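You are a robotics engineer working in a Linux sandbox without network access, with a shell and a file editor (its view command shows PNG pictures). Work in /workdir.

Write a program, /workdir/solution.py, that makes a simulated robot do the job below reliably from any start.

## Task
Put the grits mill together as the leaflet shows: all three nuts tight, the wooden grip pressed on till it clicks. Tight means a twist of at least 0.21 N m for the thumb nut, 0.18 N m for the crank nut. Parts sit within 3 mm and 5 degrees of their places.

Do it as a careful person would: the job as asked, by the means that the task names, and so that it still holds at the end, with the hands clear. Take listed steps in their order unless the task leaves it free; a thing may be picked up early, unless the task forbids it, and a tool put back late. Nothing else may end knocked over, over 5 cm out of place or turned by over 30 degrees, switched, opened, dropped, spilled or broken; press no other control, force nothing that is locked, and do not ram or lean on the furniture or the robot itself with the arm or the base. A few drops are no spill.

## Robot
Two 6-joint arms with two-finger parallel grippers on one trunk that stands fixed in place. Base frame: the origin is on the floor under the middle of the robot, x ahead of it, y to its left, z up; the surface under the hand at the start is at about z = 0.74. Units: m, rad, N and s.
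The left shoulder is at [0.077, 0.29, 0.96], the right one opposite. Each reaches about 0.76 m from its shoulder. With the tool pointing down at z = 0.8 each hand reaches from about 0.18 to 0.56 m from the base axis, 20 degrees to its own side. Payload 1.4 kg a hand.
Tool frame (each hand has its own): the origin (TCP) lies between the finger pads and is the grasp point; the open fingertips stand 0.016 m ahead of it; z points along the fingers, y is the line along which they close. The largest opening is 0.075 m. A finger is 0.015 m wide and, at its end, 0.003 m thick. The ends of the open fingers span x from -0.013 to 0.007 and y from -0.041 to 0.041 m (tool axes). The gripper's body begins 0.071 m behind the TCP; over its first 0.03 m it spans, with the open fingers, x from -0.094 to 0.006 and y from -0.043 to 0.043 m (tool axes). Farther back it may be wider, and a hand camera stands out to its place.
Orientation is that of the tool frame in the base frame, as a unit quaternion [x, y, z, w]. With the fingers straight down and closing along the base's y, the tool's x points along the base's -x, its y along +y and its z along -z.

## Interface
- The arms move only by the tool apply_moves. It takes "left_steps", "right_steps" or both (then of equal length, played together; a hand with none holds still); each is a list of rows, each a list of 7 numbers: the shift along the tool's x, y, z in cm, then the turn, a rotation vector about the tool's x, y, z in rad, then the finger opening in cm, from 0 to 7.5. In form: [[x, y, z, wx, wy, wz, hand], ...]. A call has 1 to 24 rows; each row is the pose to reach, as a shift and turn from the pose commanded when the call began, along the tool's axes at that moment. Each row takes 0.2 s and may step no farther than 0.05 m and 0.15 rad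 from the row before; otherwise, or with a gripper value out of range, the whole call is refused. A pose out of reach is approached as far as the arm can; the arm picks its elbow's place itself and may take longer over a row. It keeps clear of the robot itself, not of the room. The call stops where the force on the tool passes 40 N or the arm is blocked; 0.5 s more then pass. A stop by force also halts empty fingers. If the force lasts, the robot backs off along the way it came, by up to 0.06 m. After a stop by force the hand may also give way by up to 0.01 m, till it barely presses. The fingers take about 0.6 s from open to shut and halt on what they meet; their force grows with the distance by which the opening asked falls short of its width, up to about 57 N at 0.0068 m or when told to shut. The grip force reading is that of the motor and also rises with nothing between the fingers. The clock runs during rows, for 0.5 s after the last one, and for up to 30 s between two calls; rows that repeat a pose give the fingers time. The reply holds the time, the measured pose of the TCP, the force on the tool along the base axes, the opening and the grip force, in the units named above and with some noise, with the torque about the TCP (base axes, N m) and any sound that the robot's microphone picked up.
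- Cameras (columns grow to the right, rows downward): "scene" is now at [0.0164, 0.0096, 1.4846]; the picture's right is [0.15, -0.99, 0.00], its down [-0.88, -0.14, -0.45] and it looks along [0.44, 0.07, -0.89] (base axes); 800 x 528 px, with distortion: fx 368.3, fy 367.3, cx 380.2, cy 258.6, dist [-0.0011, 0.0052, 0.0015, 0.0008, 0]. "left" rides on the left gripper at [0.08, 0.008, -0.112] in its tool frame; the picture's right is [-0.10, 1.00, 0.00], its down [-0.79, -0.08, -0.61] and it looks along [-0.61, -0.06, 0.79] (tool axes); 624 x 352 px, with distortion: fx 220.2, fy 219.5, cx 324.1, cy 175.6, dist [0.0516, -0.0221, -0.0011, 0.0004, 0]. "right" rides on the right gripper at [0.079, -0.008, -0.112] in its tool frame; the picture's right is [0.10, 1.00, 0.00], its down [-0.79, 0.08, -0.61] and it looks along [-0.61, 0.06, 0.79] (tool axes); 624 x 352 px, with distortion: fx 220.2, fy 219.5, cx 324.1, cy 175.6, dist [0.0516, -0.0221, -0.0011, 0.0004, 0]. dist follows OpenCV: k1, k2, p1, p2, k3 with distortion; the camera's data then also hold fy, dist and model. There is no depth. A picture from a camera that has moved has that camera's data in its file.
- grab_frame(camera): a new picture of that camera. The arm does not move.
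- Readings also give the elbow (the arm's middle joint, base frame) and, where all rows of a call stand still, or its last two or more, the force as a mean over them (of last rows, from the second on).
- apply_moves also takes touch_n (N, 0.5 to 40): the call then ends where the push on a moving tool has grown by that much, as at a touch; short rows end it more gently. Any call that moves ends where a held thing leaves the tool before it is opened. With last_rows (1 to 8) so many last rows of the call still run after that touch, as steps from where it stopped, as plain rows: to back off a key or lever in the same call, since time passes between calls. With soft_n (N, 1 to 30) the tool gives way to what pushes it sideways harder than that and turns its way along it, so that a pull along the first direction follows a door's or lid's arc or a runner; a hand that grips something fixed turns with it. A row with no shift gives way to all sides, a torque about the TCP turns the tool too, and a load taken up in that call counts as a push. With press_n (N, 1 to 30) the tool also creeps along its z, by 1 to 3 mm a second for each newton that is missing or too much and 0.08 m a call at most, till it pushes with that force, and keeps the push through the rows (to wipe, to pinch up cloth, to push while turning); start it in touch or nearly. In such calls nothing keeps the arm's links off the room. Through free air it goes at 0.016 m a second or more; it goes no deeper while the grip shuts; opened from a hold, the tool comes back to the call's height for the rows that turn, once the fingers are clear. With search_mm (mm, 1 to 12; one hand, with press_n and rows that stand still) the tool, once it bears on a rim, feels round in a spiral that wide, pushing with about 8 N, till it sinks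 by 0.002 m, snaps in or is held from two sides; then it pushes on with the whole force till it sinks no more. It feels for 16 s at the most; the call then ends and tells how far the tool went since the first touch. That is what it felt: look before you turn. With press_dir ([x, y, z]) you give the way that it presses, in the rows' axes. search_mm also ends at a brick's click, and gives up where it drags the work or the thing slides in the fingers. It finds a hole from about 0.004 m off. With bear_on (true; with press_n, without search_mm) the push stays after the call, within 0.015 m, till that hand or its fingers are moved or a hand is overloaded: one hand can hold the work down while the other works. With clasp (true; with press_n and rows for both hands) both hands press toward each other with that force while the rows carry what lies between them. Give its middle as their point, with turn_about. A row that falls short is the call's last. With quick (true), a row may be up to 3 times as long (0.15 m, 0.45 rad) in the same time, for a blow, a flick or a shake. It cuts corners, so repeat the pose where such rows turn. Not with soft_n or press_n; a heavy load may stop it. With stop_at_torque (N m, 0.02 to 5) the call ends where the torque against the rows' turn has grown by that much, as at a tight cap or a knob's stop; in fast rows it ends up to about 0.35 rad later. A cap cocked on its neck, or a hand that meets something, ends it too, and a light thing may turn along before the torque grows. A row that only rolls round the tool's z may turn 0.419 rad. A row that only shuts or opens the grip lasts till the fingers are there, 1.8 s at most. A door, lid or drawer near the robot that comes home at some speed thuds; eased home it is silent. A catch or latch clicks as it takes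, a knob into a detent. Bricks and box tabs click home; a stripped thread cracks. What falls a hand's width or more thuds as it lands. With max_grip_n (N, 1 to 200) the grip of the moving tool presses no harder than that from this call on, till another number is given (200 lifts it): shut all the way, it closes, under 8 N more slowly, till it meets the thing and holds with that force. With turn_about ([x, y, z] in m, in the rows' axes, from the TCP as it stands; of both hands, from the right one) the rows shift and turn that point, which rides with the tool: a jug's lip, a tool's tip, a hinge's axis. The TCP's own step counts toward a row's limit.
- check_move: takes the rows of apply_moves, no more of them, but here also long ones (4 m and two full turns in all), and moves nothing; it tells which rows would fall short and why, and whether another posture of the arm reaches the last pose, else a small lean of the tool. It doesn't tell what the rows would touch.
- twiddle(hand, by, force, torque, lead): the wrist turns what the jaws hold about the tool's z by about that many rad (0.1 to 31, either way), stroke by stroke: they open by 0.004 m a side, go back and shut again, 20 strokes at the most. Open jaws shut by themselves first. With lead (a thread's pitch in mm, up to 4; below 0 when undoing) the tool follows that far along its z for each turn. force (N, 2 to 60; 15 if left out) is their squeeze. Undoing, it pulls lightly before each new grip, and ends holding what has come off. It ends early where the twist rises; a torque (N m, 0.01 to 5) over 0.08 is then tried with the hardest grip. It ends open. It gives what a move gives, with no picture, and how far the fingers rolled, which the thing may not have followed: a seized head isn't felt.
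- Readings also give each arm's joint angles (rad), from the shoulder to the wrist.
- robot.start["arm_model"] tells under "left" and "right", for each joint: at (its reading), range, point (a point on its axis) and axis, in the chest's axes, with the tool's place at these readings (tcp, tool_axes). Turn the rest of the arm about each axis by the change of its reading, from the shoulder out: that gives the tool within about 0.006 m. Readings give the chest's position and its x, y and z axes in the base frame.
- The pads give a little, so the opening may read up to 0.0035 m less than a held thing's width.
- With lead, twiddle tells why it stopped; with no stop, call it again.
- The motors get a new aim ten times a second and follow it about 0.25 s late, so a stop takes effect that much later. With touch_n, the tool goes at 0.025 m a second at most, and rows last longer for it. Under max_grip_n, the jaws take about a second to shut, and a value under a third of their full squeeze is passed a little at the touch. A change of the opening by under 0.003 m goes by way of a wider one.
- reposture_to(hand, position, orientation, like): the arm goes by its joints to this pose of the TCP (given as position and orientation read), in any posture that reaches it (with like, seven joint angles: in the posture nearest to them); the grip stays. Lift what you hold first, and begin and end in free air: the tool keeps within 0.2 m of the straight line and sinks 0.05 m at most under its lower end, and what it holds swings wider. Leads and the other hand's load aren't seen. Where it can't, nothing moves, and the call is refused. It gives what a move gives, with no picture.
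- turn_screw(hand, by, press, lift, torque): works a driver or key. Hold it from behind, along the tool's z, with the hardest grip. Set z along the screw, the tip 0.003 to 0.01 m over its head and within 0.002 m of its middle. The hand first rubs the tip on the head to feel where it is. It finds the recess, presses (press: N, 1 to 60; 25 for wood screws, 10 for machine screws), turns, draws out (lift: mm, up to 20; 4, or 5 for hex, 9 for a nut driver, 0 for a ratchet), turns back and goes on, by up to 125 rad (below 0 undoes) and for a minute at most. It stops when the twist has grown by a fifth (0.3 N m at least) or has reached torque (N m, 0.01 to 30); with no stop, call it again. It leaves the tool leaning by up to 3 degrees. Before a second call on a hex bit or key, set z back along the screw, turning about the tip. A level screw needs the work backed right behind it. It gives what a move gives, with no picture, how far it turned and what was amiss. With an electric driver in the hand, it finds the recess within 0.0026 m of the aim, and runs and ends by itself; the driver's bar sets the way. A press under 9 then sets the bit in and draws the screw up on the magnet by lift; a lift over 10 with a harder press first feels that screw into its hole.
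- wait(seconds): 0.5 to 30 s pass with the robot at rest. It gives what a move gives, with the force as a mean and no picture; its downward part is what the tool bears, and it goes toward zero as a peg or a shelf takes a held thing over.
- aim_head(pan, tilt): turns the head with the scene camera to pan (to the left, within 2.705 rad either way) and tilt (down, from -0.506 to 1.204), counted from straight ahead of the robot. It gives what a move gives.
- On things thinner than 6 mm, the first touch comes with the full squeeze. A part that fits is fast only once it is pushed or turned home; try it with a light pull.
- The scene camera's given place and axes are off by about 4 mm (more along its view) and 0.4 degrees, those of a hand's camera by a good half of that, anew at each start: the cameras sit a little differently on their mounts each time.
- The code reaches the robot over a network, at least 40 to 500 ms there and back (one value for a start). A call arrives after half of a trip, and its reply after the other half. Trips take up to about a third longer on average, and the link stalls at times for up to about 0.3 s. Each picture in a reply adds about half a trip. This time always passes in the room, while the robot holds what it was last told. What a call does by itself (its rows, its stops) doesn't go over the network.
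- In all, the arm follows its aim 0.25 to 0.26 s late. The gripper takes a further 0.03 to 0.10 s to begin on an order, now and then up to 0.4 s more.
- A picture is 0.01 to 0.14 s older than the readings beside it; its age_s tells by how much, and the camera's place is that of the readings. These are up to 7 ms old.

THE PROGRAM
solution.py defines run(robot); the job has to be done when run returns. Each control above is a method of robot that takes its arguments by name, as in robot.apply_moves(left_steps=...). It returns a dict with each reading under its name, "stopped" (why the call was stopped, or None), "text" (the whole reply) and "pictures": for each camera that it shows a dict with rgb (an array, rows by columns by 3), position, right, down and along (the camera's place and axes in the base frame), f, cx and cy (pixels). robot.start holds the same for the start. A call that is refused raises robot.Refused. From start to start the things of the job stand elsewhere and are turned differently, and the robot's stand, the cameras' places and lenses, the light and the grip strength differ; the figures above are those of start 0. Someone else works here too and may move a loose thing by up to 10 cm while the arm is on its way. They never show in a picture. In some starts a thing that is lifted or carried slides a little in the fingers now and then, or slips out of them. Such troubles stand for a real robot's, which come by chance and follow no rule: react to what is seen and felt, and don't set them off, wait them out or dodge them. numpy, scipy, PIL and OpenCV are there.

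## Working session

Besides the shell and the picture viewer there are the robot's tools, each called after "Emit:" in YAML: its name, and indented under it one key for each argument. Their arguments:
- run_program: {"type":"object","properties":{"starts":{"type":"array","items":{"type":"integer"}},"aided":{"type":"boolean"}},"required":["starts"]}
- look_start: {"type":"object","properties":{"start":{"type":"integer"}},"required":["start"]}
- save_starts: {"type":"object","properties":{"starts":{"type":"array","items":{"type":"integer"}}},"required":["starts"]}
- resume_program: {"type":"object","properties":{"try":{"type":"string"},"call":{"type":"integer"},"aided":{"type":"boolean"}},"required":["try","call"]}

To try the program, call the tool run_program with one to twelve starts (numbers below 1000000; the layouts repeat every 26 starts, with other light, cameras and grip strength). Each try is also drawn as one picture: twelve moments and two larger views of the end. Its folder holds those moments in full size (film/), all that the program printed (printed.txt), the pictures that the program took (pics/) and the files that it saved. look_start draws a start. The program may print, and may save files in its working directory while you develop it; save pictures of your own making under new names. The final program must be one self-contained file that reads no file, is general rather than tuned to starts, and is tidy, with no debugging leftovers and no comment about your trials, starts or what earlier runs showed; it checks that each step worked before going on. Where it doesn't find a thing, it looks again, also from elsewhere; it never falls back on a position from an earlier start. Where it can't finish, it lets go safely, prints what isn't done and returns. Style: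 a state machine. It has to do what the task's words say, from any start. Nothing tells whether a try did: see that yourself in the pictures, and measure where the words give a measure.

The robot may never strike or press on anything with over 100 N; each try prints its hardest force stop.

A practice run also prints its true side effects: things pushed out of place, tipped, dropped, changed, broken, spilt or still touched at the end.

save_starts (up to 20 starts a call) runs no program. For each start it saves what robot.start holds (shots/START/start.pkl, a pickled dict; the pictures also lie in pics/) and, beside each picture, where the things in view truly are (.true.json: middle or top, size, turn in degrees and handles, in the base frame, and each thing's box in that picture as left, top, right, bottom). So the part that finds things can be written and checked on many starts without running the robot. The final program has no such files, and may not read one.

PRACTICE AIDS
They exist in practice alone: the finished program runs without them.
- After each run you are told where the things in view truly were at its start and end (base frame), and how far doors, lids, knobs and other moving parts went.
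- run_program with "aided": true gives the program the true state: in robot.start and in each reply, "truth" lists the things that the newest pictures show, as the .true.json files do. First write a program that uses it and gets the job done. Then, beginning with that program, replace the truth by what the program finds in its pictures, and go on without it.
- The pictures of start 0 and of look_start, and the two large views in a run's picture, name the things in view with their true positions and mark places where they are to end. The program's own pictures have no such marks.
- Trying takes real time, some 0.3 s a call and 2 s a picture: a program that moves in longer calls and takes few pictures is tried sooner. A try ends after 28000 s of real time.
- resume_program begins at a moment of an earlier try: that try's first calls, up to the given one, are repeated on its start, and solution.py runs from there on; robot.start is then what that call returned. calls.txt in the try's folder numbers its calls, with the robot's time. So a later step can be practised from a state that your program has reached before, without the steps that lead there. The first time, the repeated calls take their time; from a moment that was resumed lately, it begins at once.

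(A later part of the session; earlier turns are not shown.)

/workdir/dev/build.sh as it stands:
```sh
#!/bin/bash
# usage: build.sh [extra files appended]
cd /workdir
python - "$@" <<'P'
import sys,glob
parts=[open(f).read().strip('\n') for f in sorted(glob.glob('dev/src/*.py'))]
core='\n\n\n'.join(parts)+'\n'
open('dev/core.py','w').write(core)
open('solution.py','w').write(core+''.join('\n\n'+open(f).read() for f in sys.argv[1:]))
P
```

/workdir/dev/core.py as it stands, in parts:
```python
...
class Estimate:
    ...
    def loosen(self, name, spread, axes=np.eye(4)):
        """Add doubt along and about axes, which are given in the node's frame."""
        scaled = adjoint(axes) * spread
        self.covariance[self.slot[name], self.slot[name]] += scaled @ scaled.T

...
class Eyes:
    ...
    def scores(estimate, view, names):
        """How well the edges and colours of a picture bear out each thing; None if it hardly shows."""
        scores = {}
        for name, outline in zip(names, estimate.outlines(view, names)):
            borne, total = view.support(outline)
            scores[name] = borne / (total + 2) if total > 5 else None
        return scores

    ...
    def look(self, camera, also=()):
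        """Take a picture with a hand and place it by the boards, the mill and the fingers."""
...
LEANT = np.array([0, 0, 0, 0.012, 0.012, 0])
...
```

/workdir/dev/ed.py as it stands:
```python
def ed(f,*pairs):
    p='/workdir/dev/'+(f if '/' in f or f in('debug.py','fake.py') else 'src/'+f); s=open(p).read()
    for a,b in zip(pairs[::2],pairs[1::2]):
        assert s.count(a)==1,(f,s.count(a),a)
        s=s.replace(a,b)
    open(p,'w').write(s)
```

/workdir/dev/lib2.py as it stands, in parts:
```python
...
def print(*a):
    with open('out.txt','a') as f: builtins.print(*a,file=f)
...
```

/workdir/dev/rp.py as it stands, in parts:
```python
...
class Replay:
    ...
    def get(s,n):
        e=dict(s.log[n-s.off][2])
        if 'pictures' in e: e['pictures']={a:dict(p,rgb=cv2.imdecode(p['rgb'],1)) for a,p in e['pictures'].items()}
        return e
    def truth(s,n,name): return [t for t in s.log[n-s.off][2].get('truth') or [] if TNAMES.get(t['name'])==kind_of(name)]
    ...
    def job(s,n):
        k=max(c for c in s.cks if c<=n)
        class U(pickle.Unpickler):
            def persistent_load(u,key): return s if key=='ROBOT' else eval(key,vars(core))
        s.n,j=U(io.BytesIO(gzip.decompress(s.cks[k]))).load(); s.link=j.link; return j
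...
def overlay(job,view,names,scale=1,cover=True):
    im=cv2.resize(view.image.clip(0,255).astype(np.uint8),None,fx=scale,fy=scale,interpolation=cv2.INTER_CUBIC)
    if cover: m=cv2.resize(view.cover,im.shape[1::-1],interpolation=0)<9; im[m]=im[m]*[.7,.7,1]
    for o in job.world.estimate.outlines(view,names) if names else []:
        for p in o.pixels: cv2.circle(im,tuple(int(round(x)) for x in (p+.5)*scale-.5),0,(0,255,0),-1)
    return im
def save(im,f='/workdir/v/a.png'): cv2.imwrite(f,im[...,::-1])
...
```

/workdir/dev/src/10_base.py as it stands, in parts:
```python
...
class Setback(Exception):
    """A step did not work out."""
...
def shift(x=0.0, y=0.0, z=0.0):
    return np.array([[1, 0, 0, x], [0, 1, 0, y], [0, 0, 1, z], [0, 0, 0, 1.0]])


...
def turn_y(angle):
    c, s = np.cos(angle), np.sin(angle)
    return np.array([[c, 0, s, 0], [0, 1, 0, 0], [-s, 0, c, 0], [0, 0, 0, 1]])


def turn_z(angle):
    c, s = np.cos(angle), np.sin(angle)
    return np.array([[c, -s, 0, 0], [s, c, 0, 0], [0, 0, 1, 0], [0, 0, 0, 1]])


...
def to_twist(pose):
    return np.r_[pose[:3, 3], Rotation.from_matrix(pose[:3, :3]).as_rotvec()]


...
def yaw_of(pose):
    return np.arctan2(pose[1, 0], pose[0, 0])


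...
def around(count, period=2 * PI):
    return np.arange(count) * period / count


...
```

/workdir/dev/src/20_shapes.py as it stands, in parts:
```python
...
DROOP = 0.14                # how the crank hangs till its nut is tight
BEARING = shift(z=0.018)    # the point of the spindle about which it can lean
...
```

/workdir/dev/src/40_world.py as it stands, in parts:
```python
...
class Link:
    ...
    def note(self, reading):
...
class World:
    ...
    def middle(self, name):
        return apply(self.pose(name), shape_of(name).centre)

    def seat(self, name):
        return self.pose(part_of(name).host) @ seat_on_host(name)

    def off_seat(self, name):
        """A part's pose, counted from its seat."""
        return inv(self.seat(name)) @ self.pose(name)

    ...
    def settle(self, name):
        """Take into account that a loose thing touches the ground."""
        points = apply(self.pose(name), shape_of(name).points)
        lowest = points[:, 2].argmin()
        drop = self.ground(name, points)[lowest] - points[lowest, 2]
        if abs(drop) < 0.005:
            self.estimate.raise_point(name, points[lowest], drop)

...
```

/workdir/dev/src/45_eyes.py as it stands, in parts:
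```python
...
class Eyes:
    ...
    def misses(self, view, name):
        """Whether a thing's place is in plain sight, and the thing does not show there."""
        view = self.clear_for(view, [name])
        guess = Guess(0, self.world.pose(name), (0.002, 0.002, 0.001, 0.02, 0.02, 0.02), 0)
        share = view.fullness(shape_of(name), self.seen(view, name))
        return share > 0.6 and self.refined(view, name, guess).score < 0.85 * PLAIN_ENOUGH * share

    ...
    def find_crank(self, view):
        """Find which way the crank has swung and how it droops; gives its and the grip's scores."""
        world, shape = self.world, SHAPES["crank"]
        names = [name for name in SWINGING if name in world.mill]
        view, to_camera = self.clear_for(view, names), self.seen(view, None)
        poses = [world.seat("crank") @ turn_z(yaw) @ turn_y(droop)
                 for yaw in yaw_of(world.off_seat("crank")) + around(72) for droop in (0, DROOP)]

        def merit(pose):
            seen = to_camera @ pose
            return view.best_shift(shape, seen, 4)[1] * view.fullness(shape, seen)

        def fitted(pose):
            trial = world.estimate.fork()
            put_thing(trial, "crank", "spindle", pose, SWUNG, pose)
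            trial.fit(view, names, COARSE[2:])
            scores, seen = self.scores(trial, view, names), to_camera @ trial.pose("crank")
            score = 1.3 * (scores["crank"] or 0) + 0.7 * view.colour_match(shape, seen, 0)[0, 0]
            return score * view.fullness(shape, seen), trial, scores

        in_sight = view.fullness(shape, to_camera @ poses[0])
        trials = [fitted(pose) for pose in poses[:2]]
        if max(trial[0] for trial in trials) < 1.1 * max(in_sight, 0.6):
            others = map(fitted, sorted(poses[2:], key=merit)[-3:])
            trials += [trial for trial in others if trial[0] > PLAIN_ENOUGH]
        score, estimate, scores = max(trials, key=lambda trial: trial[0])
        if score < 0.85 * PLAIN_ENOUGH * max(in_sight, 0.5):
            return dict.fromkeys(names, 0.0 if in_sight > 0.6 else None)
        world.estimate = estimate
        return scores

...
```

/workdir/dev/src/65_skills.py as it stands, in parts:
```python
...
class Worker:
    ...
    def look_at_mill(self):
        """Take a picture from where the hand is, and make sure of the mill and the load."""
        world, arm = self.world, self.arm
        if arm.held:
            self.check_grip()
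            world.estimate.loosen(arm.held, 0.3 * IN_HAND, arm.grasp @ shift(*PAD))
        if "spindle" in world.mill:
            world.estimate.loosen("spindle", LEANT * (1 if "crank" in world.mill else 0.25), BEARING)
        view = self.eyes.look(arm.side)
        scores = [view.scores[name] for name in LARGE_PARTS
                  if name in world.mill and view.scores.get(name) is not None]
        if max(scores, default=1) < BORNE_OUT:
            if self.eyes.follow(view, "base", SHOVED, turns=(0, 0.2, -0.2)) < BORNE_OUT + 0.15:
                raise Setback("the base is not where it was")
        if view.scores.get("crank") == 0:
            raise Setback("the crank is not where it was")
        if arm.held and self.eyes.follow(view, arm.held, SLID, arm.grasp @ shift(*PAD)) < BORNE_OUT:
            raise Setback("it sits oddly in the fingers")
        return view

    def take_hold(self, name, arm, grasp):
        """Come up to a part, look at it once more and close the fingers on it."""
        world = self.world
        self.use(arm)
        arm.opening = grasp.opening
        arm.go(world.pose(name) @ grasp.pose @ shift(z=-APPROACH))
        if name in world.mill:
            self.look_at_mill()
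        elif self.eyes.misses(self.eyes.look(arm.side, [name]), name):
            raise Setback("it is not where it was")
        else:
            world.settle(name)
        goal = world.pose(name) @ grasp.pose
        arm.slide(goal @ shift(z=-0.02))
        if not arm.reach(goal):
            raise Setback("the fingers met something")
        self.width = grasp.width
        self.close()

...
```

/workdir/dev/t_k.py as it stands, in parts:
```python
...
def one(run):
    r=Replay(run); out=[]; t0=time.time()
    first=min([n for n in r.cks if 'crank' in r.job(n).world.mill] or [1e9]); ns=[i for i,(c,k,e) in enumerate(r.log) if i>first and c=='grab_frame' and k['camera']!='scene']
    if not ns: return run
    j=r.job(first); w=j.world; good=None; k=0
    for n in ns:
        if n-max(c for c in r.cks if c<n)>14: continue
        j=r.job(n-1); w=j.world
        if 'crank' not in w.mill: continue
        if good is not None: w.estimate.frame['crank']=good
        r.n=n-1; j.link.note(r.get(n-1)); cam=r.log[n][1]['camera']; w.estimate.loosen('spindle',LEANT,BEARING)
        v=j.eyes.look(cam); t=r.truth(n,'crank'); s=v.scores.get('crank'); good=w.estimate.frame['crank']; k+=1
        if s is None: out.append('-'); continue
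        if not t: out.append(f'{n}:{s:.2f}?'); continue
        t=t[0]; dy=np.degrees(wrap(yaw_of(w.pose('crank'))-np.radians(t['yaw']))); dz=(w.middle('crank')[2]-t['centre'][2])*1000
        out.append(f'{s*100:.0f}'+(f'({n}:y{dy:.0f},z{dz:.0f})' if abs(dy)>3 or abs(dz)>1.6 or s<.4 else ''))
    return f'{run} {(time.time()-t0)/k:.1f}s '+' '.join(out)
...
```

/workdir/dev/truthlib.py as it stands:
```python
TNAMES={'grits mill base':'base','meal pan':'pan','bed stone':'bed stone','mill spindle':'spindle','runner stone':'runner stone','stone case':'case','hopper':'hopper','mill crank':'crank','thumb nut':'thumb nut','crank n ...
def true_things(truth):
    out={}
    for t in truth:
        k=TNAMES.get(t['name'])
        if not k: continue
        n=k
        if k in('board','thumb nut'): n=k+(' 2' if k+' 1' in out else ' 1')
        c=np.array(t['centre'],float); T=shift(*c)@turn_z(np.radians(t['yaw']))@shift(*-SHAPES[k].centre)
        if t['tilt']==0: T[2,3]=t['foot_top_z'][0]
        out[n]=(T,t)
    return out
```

```bash
cd /workdir/dev; cat src/70_job.py
```

```text
# ---------------------------------------------------------------------------- the job

State = enum.Enum("State", "SURVEY CALIBRATE CHOOSE SEARCH DRAW_BASE FIND TOPPLE PICK SET_DOWN "
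                           "INSERT PRESS LET_GO CHECK HOLD_CRANK SCREW STRAIGHTEN INSPECT "
                           "RECOVER GIVE_UP DONE")
OUTER_PARTS = ["pan", "case", "thumb nut 1", "thumb nut 2", "hopper", "crank", "crank nut", "grip"]
MOST_SETBACKS, MOST_VISITS = 6, 16


class Job(Worker):
    """The state machine: each state's method does its step and gives the next state."""

    def __init__(self, robot):
        super().__init__(robot)
        self.state, self.todo, self.tightened = State.SURVEY, list(LEAFLET), set()
        self.setbacks, self.visits = Counter(), Counter()
        self.lane = None            # the shift that the base still has to make
        self.move = None            # what is being done with the part
        self.origin = None          # where it was taken from

    def run(self):
        while self.state is not State.DONE:
            self.step()

    def step(self):
        self.visits[self.name, self.state] += 1
        if (self.visits[self.name, self.state] > MOST_VISITS
                or self.setbacks[self.name] > MOST_SETBACKS):
            self.state = State.GIVE_UP
        try:
            self.state = getattr(self, self.state.name.lower())()
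        except Setback as setback:
            print(f"{self.name}: {setback}")
            self.setbacks[self.name] += 1
            self.state = State.RECOVER

    # ------------------------------------------------------------------------ getting ready

    def survey(self):
        """Find the table, the boards, the base and the parts from above."""
        world, eyes, tries = self.world, self.eyes, self.setbacks["base"]
        self.use(None)
        self.link.call("aim_head", pan=0.05 + 0.06 * tries * (-1) ** tries, tilt=1.05)
        view = eyes.take_picture("scene")
        eyes.balance_white(view, at_height(GRID[42:112:2, 80:330:2].reshape(-1, 2), TABLE))
        eyes.find_table(view)
        world.things = []
        for name in [*BOARDS, "base"]:
            if not eyes.recognise(view, name):
                raise Setback(f"the {name} is not to be seen")
        world.mill = ["base"]
        self.overlook()
        return State.CALIBRATE

    def calibrate(self):
        """Learn each arm's errors from two looks at the base."""
        for arm, aside in product(self.arms, (0.5, -0.5)):
            self.look_at(self.world.middle("base"), 0.13, [arm], aside)
        return State.CHOOSE

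    def choose(self):
        """Take up the leaflet's next part, once all are found and the base is within reach."""
        if not self.todo:
            self.name = "spindle"
            return State.STRAIGHTEN
        world, self.lane = self.world, None
        self.overlook()
        missing = [name for name in self.todo if name not in world.things]
        if missing:
            self.name = missing[0]
            return State.SEARCH
        if world.mill == ["base"] and self.visits["base", State.DRAW_BASE] < 5:
            self.lane = self.planner.lane()
        if self.lane is None:
            self.name = self.todo[0]
            return State.CHECK if self.name in world.mill else State.FIND
        in_the_way = [name for name, found in self.planner.in_lane(self.lane).items() if found]
        self.name = max(in_the_way, key=lambda name: shape_of(name).height, default="base")
        return State.FIND if in_the_way else State.DRAW_BASE

    def search(self):
        """Look over the table with the hands, from where the part was last seen outward."""
        world, name, table = self.world, self.name, self.world.table
        spots = [np.array([table.front + x, y, TABLE + 0.02]) for x in (0.05, 0.22, 0.39)
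                 for y in np.linspace(table.right + 0.12, table.left - 0.12, 6)]
        if name in world.things:
            spots.sort(key=lambda spot: norm(spot - world.middle(name)))
        for spot in spots:
            view = self.look_at(spot, 0.12, self.arms, SIDEWAYS[self.setbacks[name] % 3])
            if view and self.recognise(view, name, spot):
                return State.CHOOSE
        self.setbacks[name] += 1
        raise Setback("it is nowhere to be seen")

    def draw_base(self):
        """Slide the base nearer by its boss."""
        world = self.world
        arm, grasp, _, target, _ = self.planner.shove("base", grasps_of("base"), self.lane)
        self.take_hold("base", arm, grasp)
        in_hand = inv(arm.pose) @ world.pose("base")
        arm.haul((target - world.pose("base"))[:3, 3] * (1, 1, 0))
        self.check_grip()
        world.put("base", None, world.resting("base", levelled(arm.pose @ in_hand)), FLAT)
        self.release(arm)
        self.look_at_mill()
        return State.CHOOSE

    # ------------------------------------------------------------------------ moving a part

    def find(self):
        """Look closely at the part."""
        world, name = self.world, self.name
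        spot = world.middle(name)
        view = self.look_at(spot, shape_of(name).height / 2 + 0.06, self.arms,
                            SIDEWAYS[self.setbacks[name] % 3])
        if not (view and self.recognise(view, name, spot)):
            return State.SEARCH
        if norm(world.middle(name) - spot) > 0.05:
            return State.FIND
        return State.TOPPLE if name == "crank" and tilt_of(world.pose(name)) > 1 else State.PICK

    def topple(self):
        """Tip a crank that lies on its side back onto its face, by the rim of its hub."""
        pose = self.world.pose("crank")
        face = unit(pose[:3, 2] * (1, 1, 0))
        rim = Hold(inv(pose) @ shift(*pose[:3, 3] + 0.024 * face + (0, 0, 0.012)), 0.002)
        arm, grasp, _, target, _ = self.planner.shove(
            "crank", [grasp_at(rim, yaw, EASY_PITCH, 0) for yaw in YAWS], -0.036 * face)
        self.use(arm)
        arm.opening = grasp.opening
        arm.go(pose @ grasp.pose @ shift(z=-APPROACH))
        if arm.reach(pose @ grasp.pose):
            arm.slide(target @ grasp.pose, 0.004)
        self.release(arm)
        return State.FIND

    def pick(self):
        """Take the part and lift it."""
        world, name = self.world, self.name
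        self.move = arm, grasp, turn, _, final = self.planner.next_move(name, self.lane)
        self.take_hold(name, arm, grasp._replace(pose=turn @ grasp.pose))
        self.origin = world.pose(name) @ turn
        off = to_twist(inv(self.origin @ grasp.pose) @ arm.pose) * (1, 0, 1, 0, 1, 0)
        world.put(name, f"{arm.side} hand", arm.pose @ inv(grasp.pose @ from_twist(off)), IN_HAND,
                  arm.pose @ shift(*PAD))
        world.held[arm.side] = name
        arm.slide(shift(z=self.way_out(self.origin)) @ arm.pose)
        self.check_grip()
        return State.INSERT if final else State.SET_DOWN

    def set_down(self):
        """Leave the part on the ground, out of the way or for a better grasp."""
        world, arm, target = self.world, self.arm, self.move.target
        arm.go(shift(z=self.way_out(target)) @ target @ arm.grasp)
        self.eyes.follow(self.eyes.look(arm.side), self.name, SLID, arm.grasp @ shift(*PAD))
        arm.slide(shift(z=self.way_out(target) - 0.015) @ target @ arm.grasp)
        arm.descend(shift(z=-0.002) @ target @ arm.grasp)
        world.put(self.name, None, world.pose(self.name), UNEVEN)
        self.release(arm)
        return State.FIND if self.lane is None and target is not self.origin else State.CHOOSE

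    def insert(self):
        """Bring the part over its seat and down through each tight spot."""
        arm, part, self.link.clicked = self.arm, self.part, False
        arm.go(shift(z=part.clear - part.seat) @ self.move.target @ arm.grasp)
        self.look_at_mill()
        arm.slide(self.over_seat(max(part.clear - 0.008, part.gates[0].height + HOVER)))
        for gate in part.gates:
            self.lower(gate.height + HOVER)
            self.pass_gate(gate)
        if self.name == "grip":
            return State.PRESS
        if not part.tight:
            self.lower(part.seat - 0.002)
        return State.LET_GO

    def press(self):
        """Push the grip on, harder each time, till it clicks."""
        home = self.over_seat(self.part.seat - 0.002)
        for force in (0, 4, 8, 12, 16, 22):
            self.arm.slide(home, 0.004, (0, 0, -force))
            if self.link.clicked:
                return State.LET_GO
        raise Setback("it does not click")

    def let_go(self):
        """Leave the part in the mill."""
        self.mount(self.name, max(self.world.off_seat(self.name)[2, 3], 0), UNCHECKED)
        self.release(self.arm)
        return State.CHECK

    def check(self):
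        """See that the part sits in its place, from other sides too if it seems not to."""
        world, name = self.world, self.name
        rise = world.off_seat(name)[2, 3]
        for aside in SIDEWAYS:
            self.mount(name, rise, UNCHECKED)
            if aside or norm(self.arm.pose[:3, 3] - world.middle(name)) > 0.15:
                view = self.look_at(world.middle(name), 0.09, self.arms, aside)
            else:
                view = self.look_at_mill()
            if view and self.sits(view, name, 0.011 if self.part.tight else 0.0028):
                break
        else:
            world.mill.remove(name)
            self.tightened.discard(name)
            raise Setback("it does not sit in its place")
        if self.part.tight and not (name in self.tightened and self.sits(view, name, 0.0028)):
            self.tightened.discard(name)
            return State.HOLD_CRANK if name == "crank nut" else State.SCREW
        if name != "crank":
            self.mount(name, 0, SEATED)
        self.todo.remove(name)
        return State.CHOOSE

    def sits(self, view, name, most_rise):
        off = self.world.off_seat(name)
        most_tilt = 0.087 + DROOP * (name == "crank" and "crank nut" in self.todo)
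        return ((view.scores.get(name) or 0) > BORNE_OUT and norm(off[:2, 3]) < 0.003
                and off[2, 3] < most_rise and tilt_of(off) < most_tilt)

    # ------------------------------------------------------------------------ the nuts

    def hold_crank(self):
        """Swing the crank toward the free hand, which then holds its pin."""
        world, hold = self.world, self.planner.crank_hold()
        if not hold.angle:
            self.take_hold("crank", hold.arm, hold.grasp)
            self.holder = hold.arm
            return State.SCREW
        arm, grasp, angle, _ = self.planner.stroke("crank", grasps_of("crank"), hold.angle, self.arms)
        self.take_hold("crank", arm, grasp)
        arm.turn(arm.pose, world.pose("crank")[:3, 3], angle * eased(abs(angle) / 0.1))
        world.estimate.frame["crank"] = turn_z(angle) @ world.estimate.frame["crank"]
        self.release(arm)
        self.look_at_mill()
        return State.HOLD_CRANK

    def screw(self):
        """Run the nut down stroke by stroke, and wring it tight where it stops."""
        world, name = self.world, self.name
        arm, grasp, sweep, _ = self.planner.nut_stroke(
            name, [arm for arm in self.arms if arm is not self.holder],
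            [self.holder.pose] if self.holder else [])
        self.take_hold(name, arm, grasp)
        centre, rise = world.seat(name)[:3, 3], np.clip(world.off_seat(name)[2, 3], 0, 0.007)
        home = world.seat(name) @ turn_z(yaw_of(world.off_seat(name))) @ grasp.pose
        stopped, frictions, turned = False, [], 0.0
        while name not in self.tightened:
            if turned > rise / THREAD + 25:
                raise Setback("it does not come tight")
            start = shift(z=max(rise - turned * THREAD, 0)) @ home
            if turned:
                back = wrap(yaw_of(arm.pose @ inv(start)) + 2) - 2
                arm.set_fingers(grasp.width + 0.011)
                arm.turn(start, centre, back * (1 - eased(-back / 0.35)), quick=True)
                self.close()
            if stopped:
                stopped = False
                if self.wring(start, centre, np.median(frictions or 0.1)) > 1.25 * self.part.tight:
                    self.tightened.add(name)
            else:
                stopped = arm.turn(start, centre, sweep * eased(-sweep / 0.135),
                                   force=(0, 0, -1.5), stop_at_torque=0.27)
                frictions += [] if stopped else [arm.reads("torque")[2]]
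            turned += max(2 - wrap(yaw_of(arm.pose @ inv(start)) + 2), 0.5)
        self.mount(name, 0, UNCHECKED)
        self.release(arm)
        if self.holder:
            self.mount("crank", 0, SEATED)
            self.release(self.holder)
            self.holder = None
        return State.CHECK

    # ------------------------------------------------------------------------ the end

    def straighten(self):
        """Set the spindle upright in its bearing; the push on the grip leaves it leaning."""
        world, nut = self.world, "crank nut"

        def miss():
            lean = apply(inv(world.pose("base")), world.middle(nut))[:2]
            return np.r_[-world.pose("base")[:2, :2] @ lean, 0]

        tries = self.visits[self.name, State.STRAIGHTEN]
        if tries > 2 or (tries and norm(miss()) < 0.0015):
            return State.INSPECT
        arm, grasp, _, _ = self.planner.nut_stroke(nut, self.arms, steps=1)
        self.take_hold(nut, arm, grasp)
        for _ in range(4):
            self.look_at_mill()
            if norm(miss()) < 0.0007:
                break
            arm.nudge(world.middle(nut), miss())
        self.release(arm)
        self.look_at_mill()
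        return State.STRAIGHTEN

    def inspect(self):
        """See from several sides that the parts still sit in their places, and stand back."""
        world, unseen = self.world, OUTER_PARTS
        for aside, arm in product(SIDEWAYS, self.arms):
            if unseen and self.look_at(world.middle(unseen[-1]), 0.1, [arm], aside):
                view = self.look_at_mill()
                unseen = [name for name in unseen if not self.sits(view, name, 0.0028)]
        self.use(None)
        print(f"Not seen in place: {', '.join(unseen)}" if unseen else "The mill is together.")
        return State.DONE

    def recover(self):
        """Get free after a setback, and start that part afresh."""
        world, arm = self.world, self.arm
        if arm.held and not arm.is_empty():
            arm.slide(shift(z=self.way_out(world.pose(self.name)) - 0.02) @ arm.pose)
            if self.move.final and self.setbacks[self.name] % 2:
                return State.INSERT
            self.move = self.move._replace(target=self.origin, final=False)
            return State.SET_DOWN
        if arm.held and self.move.final and norm(world.off_seat(self.name)[:2, 3]) < 0.01:
            self.mount(self.name, 0.006 * bool(self.part.tight), UNCHECKED)
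        elif arm.held:
            world.put(self.name, None, world.resting(self.name, world.pose(self.name)), UNEVEN)
        self.release(arm)
        if self.holder:
            self.release(self.holder)
            self.holder = None
        return State.CHOOSE if world.mill else State.SURVEY

    def give_up(self):
        """Put back what is held, take the hands away and tell what is left."""
        try:
            if self.arm.held and not self.arm.is_empty():
                self.move = self.move._replace(target=self.origin)
                self.recover()
                self.set_down()
            self.recover()
            self.use(None)
        except Setback as setback:
            print(f"{self.name}: {setback}")
        print("Not done:", ", ".join(self.todo))
        return State.DONE


def run(robot):
    Job(robot).run()
```

```bash
cd /workdir/dev; sed -i "s/r.n=n-1; j.link.note(r.get(n-1));/r.n=n-1; j.link.note(r.get(max(i for i in range(n) if r.log[i][0]!='grab_frame')));/" t_k.py; ls ../runs | grep ^019; nproc; OMP_NUM_THREADS=1 timeout 570 python t_k.py $(ls ../runs | grep ^019 | grep -v png) 2>&1 | tail -30
```

```text
019_start27
019_start32
019_start37
019_start54
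019_start56
019_start57
019_start60
019_start61
019_start64
019_start67
019_start68
019_start72
2
019_start27 0.9s 78 - - 80 80 80 75 82 81 61 78 75 - - 79 79 84 64 69
019_start32 0.8s 64 - - 68 65 66 61 78 71 76 - - 71 72 75 77 80 65 66
019_start37 0.4s 64 - - - 53 - - - - - - - 67 - - -
019_start54 1.1s 61(523:y-0,z2) - - 60(538:y-0,z2) 48(541:y0,z3) 33(547:y1,z6) 51 71 61 59 58 55 84 66 75 - - 59 61 66 83 84 53(772:y1,z-5) 54(773:y1,z-5)
019_start56 0.6s 68 - - 69 70 49(723:y6,z4) 50(728:y-0,z4) 81 58 62(805:y2,z-3) - - 66 71 72(834:y0,z2) 74 74
019_start57 0.8s 78 - - 76 76 79 79 78 77 84 78 81 65 83 74 76 85 78 - 69 72 76 88 87 89 89
019_start60 0.8s 76 - - 76 69 78 53(640:y3,z3) 71 69 84 69 66 77 84 73 83 73 84 72
019_start61 0.8s 69 76 80 - - 78 77 78 76 78 70 73 86 76 87 72 88 69 86 70
019_start64 0.8s 71 - - 68(557:y-1,z-2) 65 64 66 77 57(580:y-1,z5) 66 72 66 78 78 73 70 77 - - 77 80 84 84 85
019_start67 0.8s 77 76 - 77 60(559:y4,z5) 0(564:y5,z5) 82 79 84 72 75 83 62(673:y-2,z-4) - 74 72 74 87 84 84 84
019_start68 0.6s 73 - - 68 52(685:y27,z7) - - - 69 65 62 62 - -
019_start72 1.0s 73 76 - 62 66 65 62 65 68 66 66 77 76 66(651:y-1,z2) 78 72 78 - - - - 74(760:y1,z-6) 81 83 81 82
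```

```bash
cd /workdir/dev; cat > t_k2.py <<'E'
from rp import *
core.print=lambda *a:None
ims=[]
for a in sys.argv[1:]:
    run,n=a.split(':'); n=int(n); r=Replay('019_start'+run)
    j=r.job(n-1); w=j.world
    r.n=n-1; j.link.note(r.get(max(i for i in range(n) if r.log[i][0]!='grab_frame'))); cam=r.log[n][1]['camera']; w.estimate.loosen('spindle',LEANT,BEARING)
    v=j.eyes.look(cam); t=r.truth(n,'crank')
    print(a,j.state,j.name,{k:round(x,2) for k,x in v.scores.items() if x is not None}, t and {k:t[0][k] for k in t[0] if k not in('box','name')}, w.middle('crank'), np.degrees(to_twist(w.off_seat('crank'))[3:]),w.off_seat('crank')[:3,3]*1000)
    v.cover[:]=9
    ims.append(overlay(j,v,['crank','hopper'],1.5,False))
while len(ims)%2: ims.append(ims[0]*0)
save(np.vstack([np.hstack(ims[i:i+2]) for i in range(0,len(ims),2)]))
E
python t_k2.py 67:564 68:685 54:547 56:723
```

```text
67:564 State.INSERT crank nut {'board 1': np.float64(0.78), 'board 2': np.float64(0.76), 'base': np.float64(0.8), 'case': np.float64(0.73), 'runner stone': np.float64(0.41), 'hopper': np.float64(0.63), 'pan': np.float64(0.83), 'crank nut': np.float64(0.64), 'spindle': np.float64(0.73), 'finger+': np.float64(0.8), 'finger-': np.float64(0.84), 'crank': np.float64(0.76)} {'centre': [0.441, 0.122, 0.895], 'size': [0.105, 0.024, 0.028], 'yaw': 7.0, 'tilt': 8, 'foot_top_z': [0.874, 0.916]} [0.445 0.124 0.895] [-1.988  7.47  29.696] [0.229 0.127 0.877]
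68:685 State.PICK crank nut {'board 1': np.float64(0.73), 'board 2': np.float64(0.78), 'base': np.float64(0.52), 'case': np.float64(0.64), 'hopper': np.float64(0.6), 'thumb nut 2': np.float64(0.72), 'pan': np.float64(0.62), 'finger+': np.float64(0.84), 'finger-': np.float64(0.83), 'bed stone': np.float64(0.27), 'crank': np.float64(0.53)} {'centre': [0.358, -0.098, 0.894], 'size': [0.105, 0.024, 0.028], 'yaw': -136.0, 'tilt': 9, 'foot_top_z': [0.872, 0.917]} [ 0.376 -0.109  0.901] [ -0.118   1.143 -57.779] [-0.281 -0.106  1.176]
54:547 State.INSERT crank nut {'board 2': np.float64(0.79), 'base': np.float64(0.78), 'case': np.float64(0.6), 'hopper': np.float64(0.64), 'pan': np.float64(0.81), 'thumb nut 1': np.float64(0.68), 'crank nut': np.float64(0.59), 'finger+': np.float64(0.74), 'finger-': np.float64(0.76), 'runner stone': np.float64(0.24), 'crank': np.float64(0.33)} {'centre': [0.34, 0.001, 0.894], 'size': [0.105, 0.024, 0.028], 'yaw': -108.0, 'tilt': 9, 'foot_top_z': [0.872, 0.917]} [0.348 0.002 0.9  ] [ -0.17    1.257 -77.778] [-0.378 -0.04  -0.472]
56:723 State.INSERT crank nut {'board 2': np.float64(0.86), 'base': np.float64(0.74), 'runner stone': np.float64(0.39), 'hopper': np.float64(0.75), 'pan': np.float64(0.81), 'thumb nut 1': np.float64(0.73), 'thumb nut 2': np.float64(0.56), 'crank nut': np.float64(0.76), 'spindle': np.float64(0.79), 'case': np.float64(0.73), 'finger+': np.float64(0.85), 'finger-': np.float64(0.81), 'crank': np.float64(0.49)} {'centre': [0.342, 0.056, 0.895], 'size': [0.105, 0.024, 0.028], 'yaw': -145.0, 'tilt': 8, 'foot_top_z': [0.873, 0.916]} [0.345 0.06  0.899] [  1.652   1.353 -96.547] [-0.541 -0.09  -0.563]
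```

View /workdir/v/a.png

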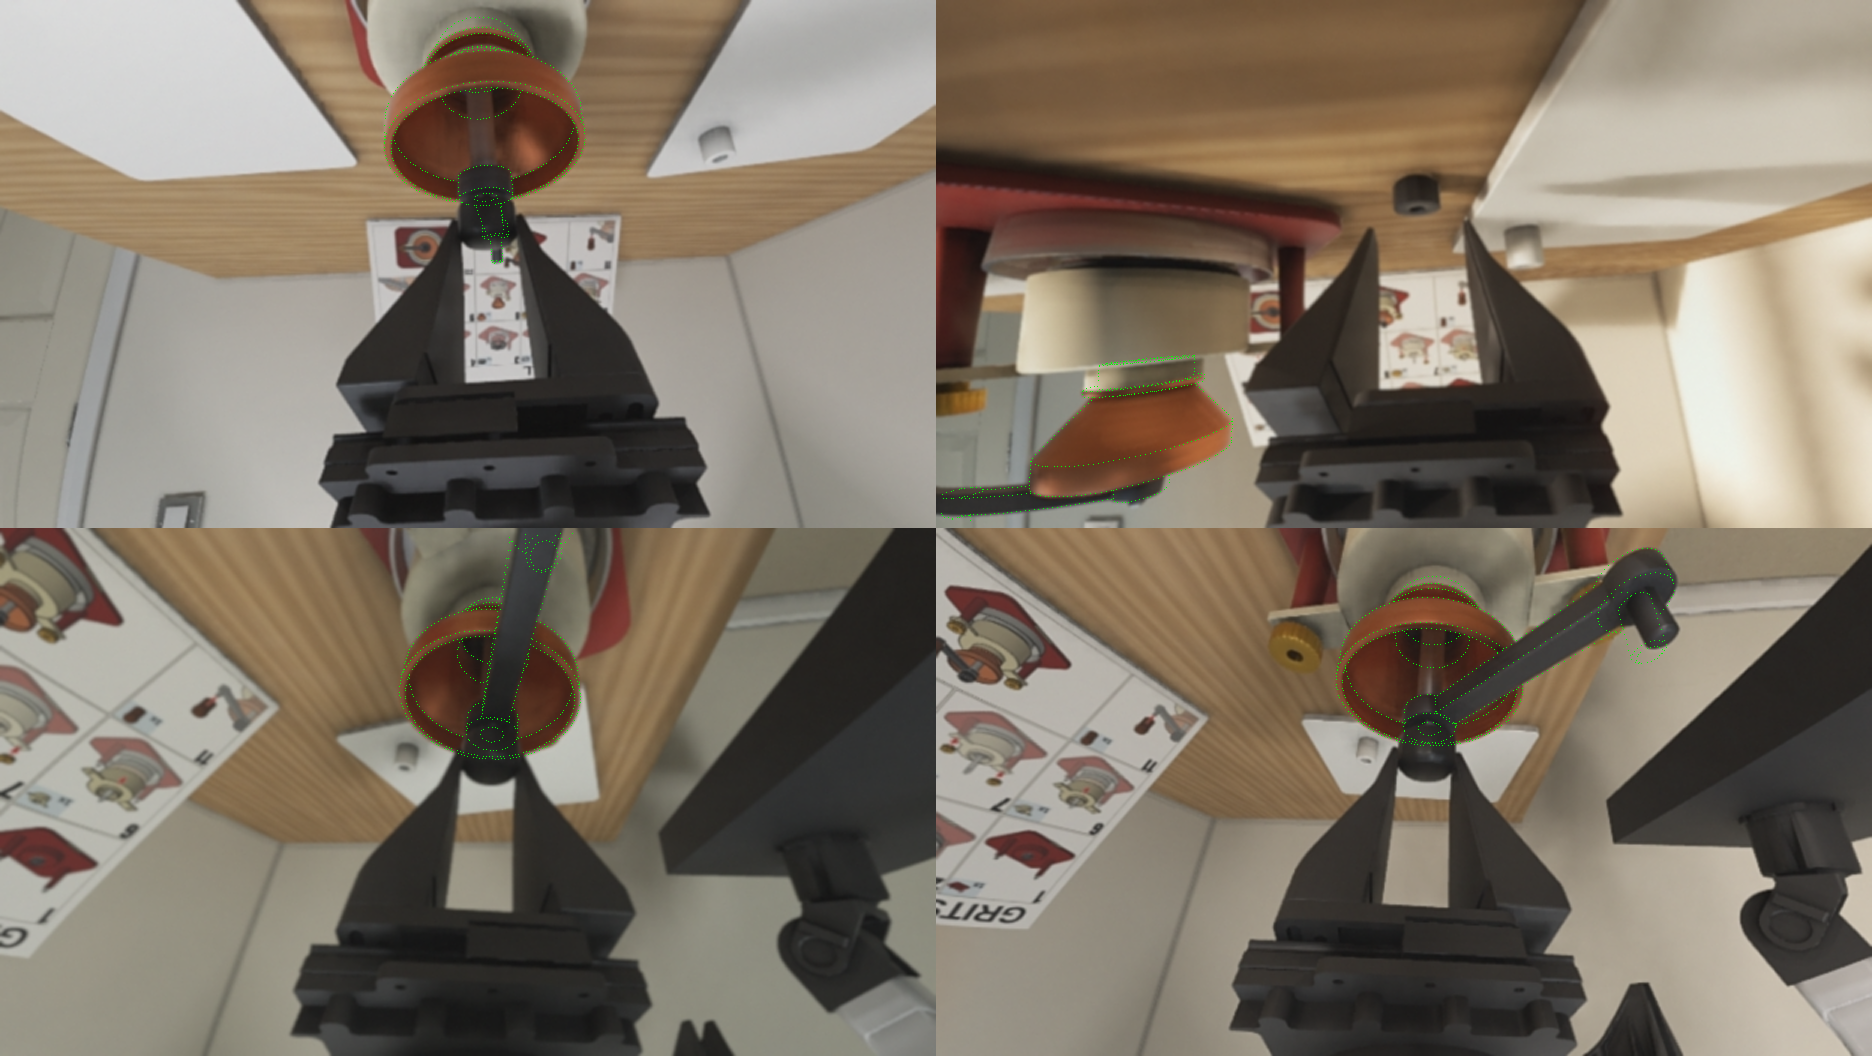

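```bash
cd /workdir/dev; python - <<'E'
from ed import ed
ed('45_eyes.py','''        poses = [world.seat("crank") @ turn_z(yaw) @ turn_y(droop)
                 for yaw in yaw_of(world.off_seat("crank")) + around(72) for droop in (0, DROOP)]
''','''        droops = (0,) if "grip" in names else (DROOP, 0) if "crank nut" in world.mill else (DROOP,)
        poses = [world.seat("crank") @ turn_z(yaw) @ shift(z=0.006 * droop) @ turn_y(droop)
                 for yaw in yaw_of(world.off_seat("crank")) + around(72) for droop in droops]
''','''        trials = [fitted(pose) for pose in poses[:2]]
        if max(trial[0] for trial in trials) < 1.1 * max(in_sight, 0.6):
            others = map(fitted, sorted(poses[2:], key=merit)[-3:])
''','''        trials = [fitted(pose) for pose in poses[:len(droops)]]
        if max(trial[0] for trial in trials) < 1.25 * max(in_sight, 0.6):
            others = map(fitted, sorted(poses[len(droops):], key=merit)[-3:])
''')
ed('65_skills.py','''        if view.scores.get("crank") == 0:
            raise Setback("the crank is not where it was")
''','''        if arm.held == "grip" and view.scores.get("crank") == 0:
            raise Setback("the crank is not where it was")
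''','''        if name in world.mill:
            self.look_at_mill()
        elif self.eyes.misses(self.eyes.look(arm.side, [name]), name):
            raise Setback("it is not where it was")
        else:
            world.settle(name)
''','''        if name in world.mill:
            gone = self.look_at_mill().scores.get(name) == 0
        else:
            gone = self.eyes.misses(self.eyes.look(arm.side, [name]), name)
            world.settle(name)
        if gone:
            raise Setback(f"the {name} is not where it was")
''')
E
./build.sh; OMP_NUM_THREADS=1 timeout 570 python t_k.py $(ls ../runs | grep ^019 | grep -v png) 2>&1 | tail -30
```

```text
019_start27 0.8s 77 - - 80 80 81 76 79 81 62 78 75 - - 79 80 84 66 68
019_start32 0.8s 64 - - 68 64 67 62 78 70 76 - - 71 72 75 77 80 66 65
019_start37 0.4s 63 - - - 55 - - - - - - - 68 - - -
019_start54 1.2s 60 - - 56 55 48 52 71 61 58 57 55 83 65 74 - - 60 63 67 83 84 46 46
019_start56 0.7s 56 - - 69 70 75 63 81 58 71 - - 67 70 72(834:y0,z2) 75 74
019_start57 0.9s 77 - - 76 75 78 77 79 77 83 79 80 65 83 76 76 85 77 - 69 72 76 88 88 89 89
019_start60 0.9s 75 - - 75 69 79 78 69 71 84 70 67 79 85 72 84 73 85 72
019_start61 0.8s 70 77 81 - - 78 78 79 77 77 70 75 87 75 87 72 88 69 86 70
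019_start64 0.9s 61(542:y-0,z-2) - - 65(557:y-1,z-2) 62(560:y-1,z-2) 65 67 77 59 66 73 66 78 79 75 68 75 - - 78 82 84 84 85
019_start67 0.9s 74 80 - 77 67 77 83 78 84 75 76 83 63(673:y-2,z-4) - 74 72 74 86 84 83 83
019_start68 0.5s 73 - - 68 78 - - - 68 65 62 62 - -
019_start72 1.0s 73 77 - 62 67 62 61 64 70 66 69 76 77 66(651:y-1,z2) 78 73 78 - - - - 71 81 83 81 83
```

```bash
cd /workdir/dev; cat t_s.py | head -40; OMP_NUM_THREADS=1 timeout 570 python t_s.py 019 2>&1 | tail -30 | cut -c1-300
```

```text
from rp import *
import glob,os
def one(run):
    r=Replay(run); n=scenes(r)[0]; j=r.job(0); j.link.clicked=False; j.link.reading=r.get(0); out=[]
    core.print=lambda *a:out.append(' '.join(a))
    j.step()
    n=r.n
    for name in ['base']+LEAFLET:
        ts=r.truth(n,name)
        if name not in j.world.things: out.append(f'{name}:MISSING({len(ts)})'); continue
        c=j.world.middle(name)
        if not ts: out.append(f'{name}:GHOST{c}'); continue
        t=min(ts,key=lambda t:norm(c-t['centre'])); e=norm(c-t['centre'])*1000; dt=np.degrees(tilt_of(j.world.pose(name)))
        if e>15 or abs(dt-t['tilt'])>10: out.append(f"{name}:{e:.0f}mm T{dt:.0f}/{t['tilt']}")
    return run+' '+'; '.join(out)
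from multiprocessing import Pool
cv2.setNumThreads(1)
for x in Pool(2).imap(one,sorted(os.path.basename(p) for p in glob.glob('/workdir/runs/'+sys.argv[1]+'*') if os.path.isdir(p))): print(x,flush=True)
019_start27 
019_start32 
019_start37 spindle:497mm T90/0; crank nut:MISSING(1)
019_start54 
019_start56 
019_start57 
019_start60 
019_start61 
019_start64 
019_start67 thumb nut 1:2mm T0/16; thumb nut 2:2mm T21/42
019_start68 crank nut:7mm T0/180
019_start72 
```

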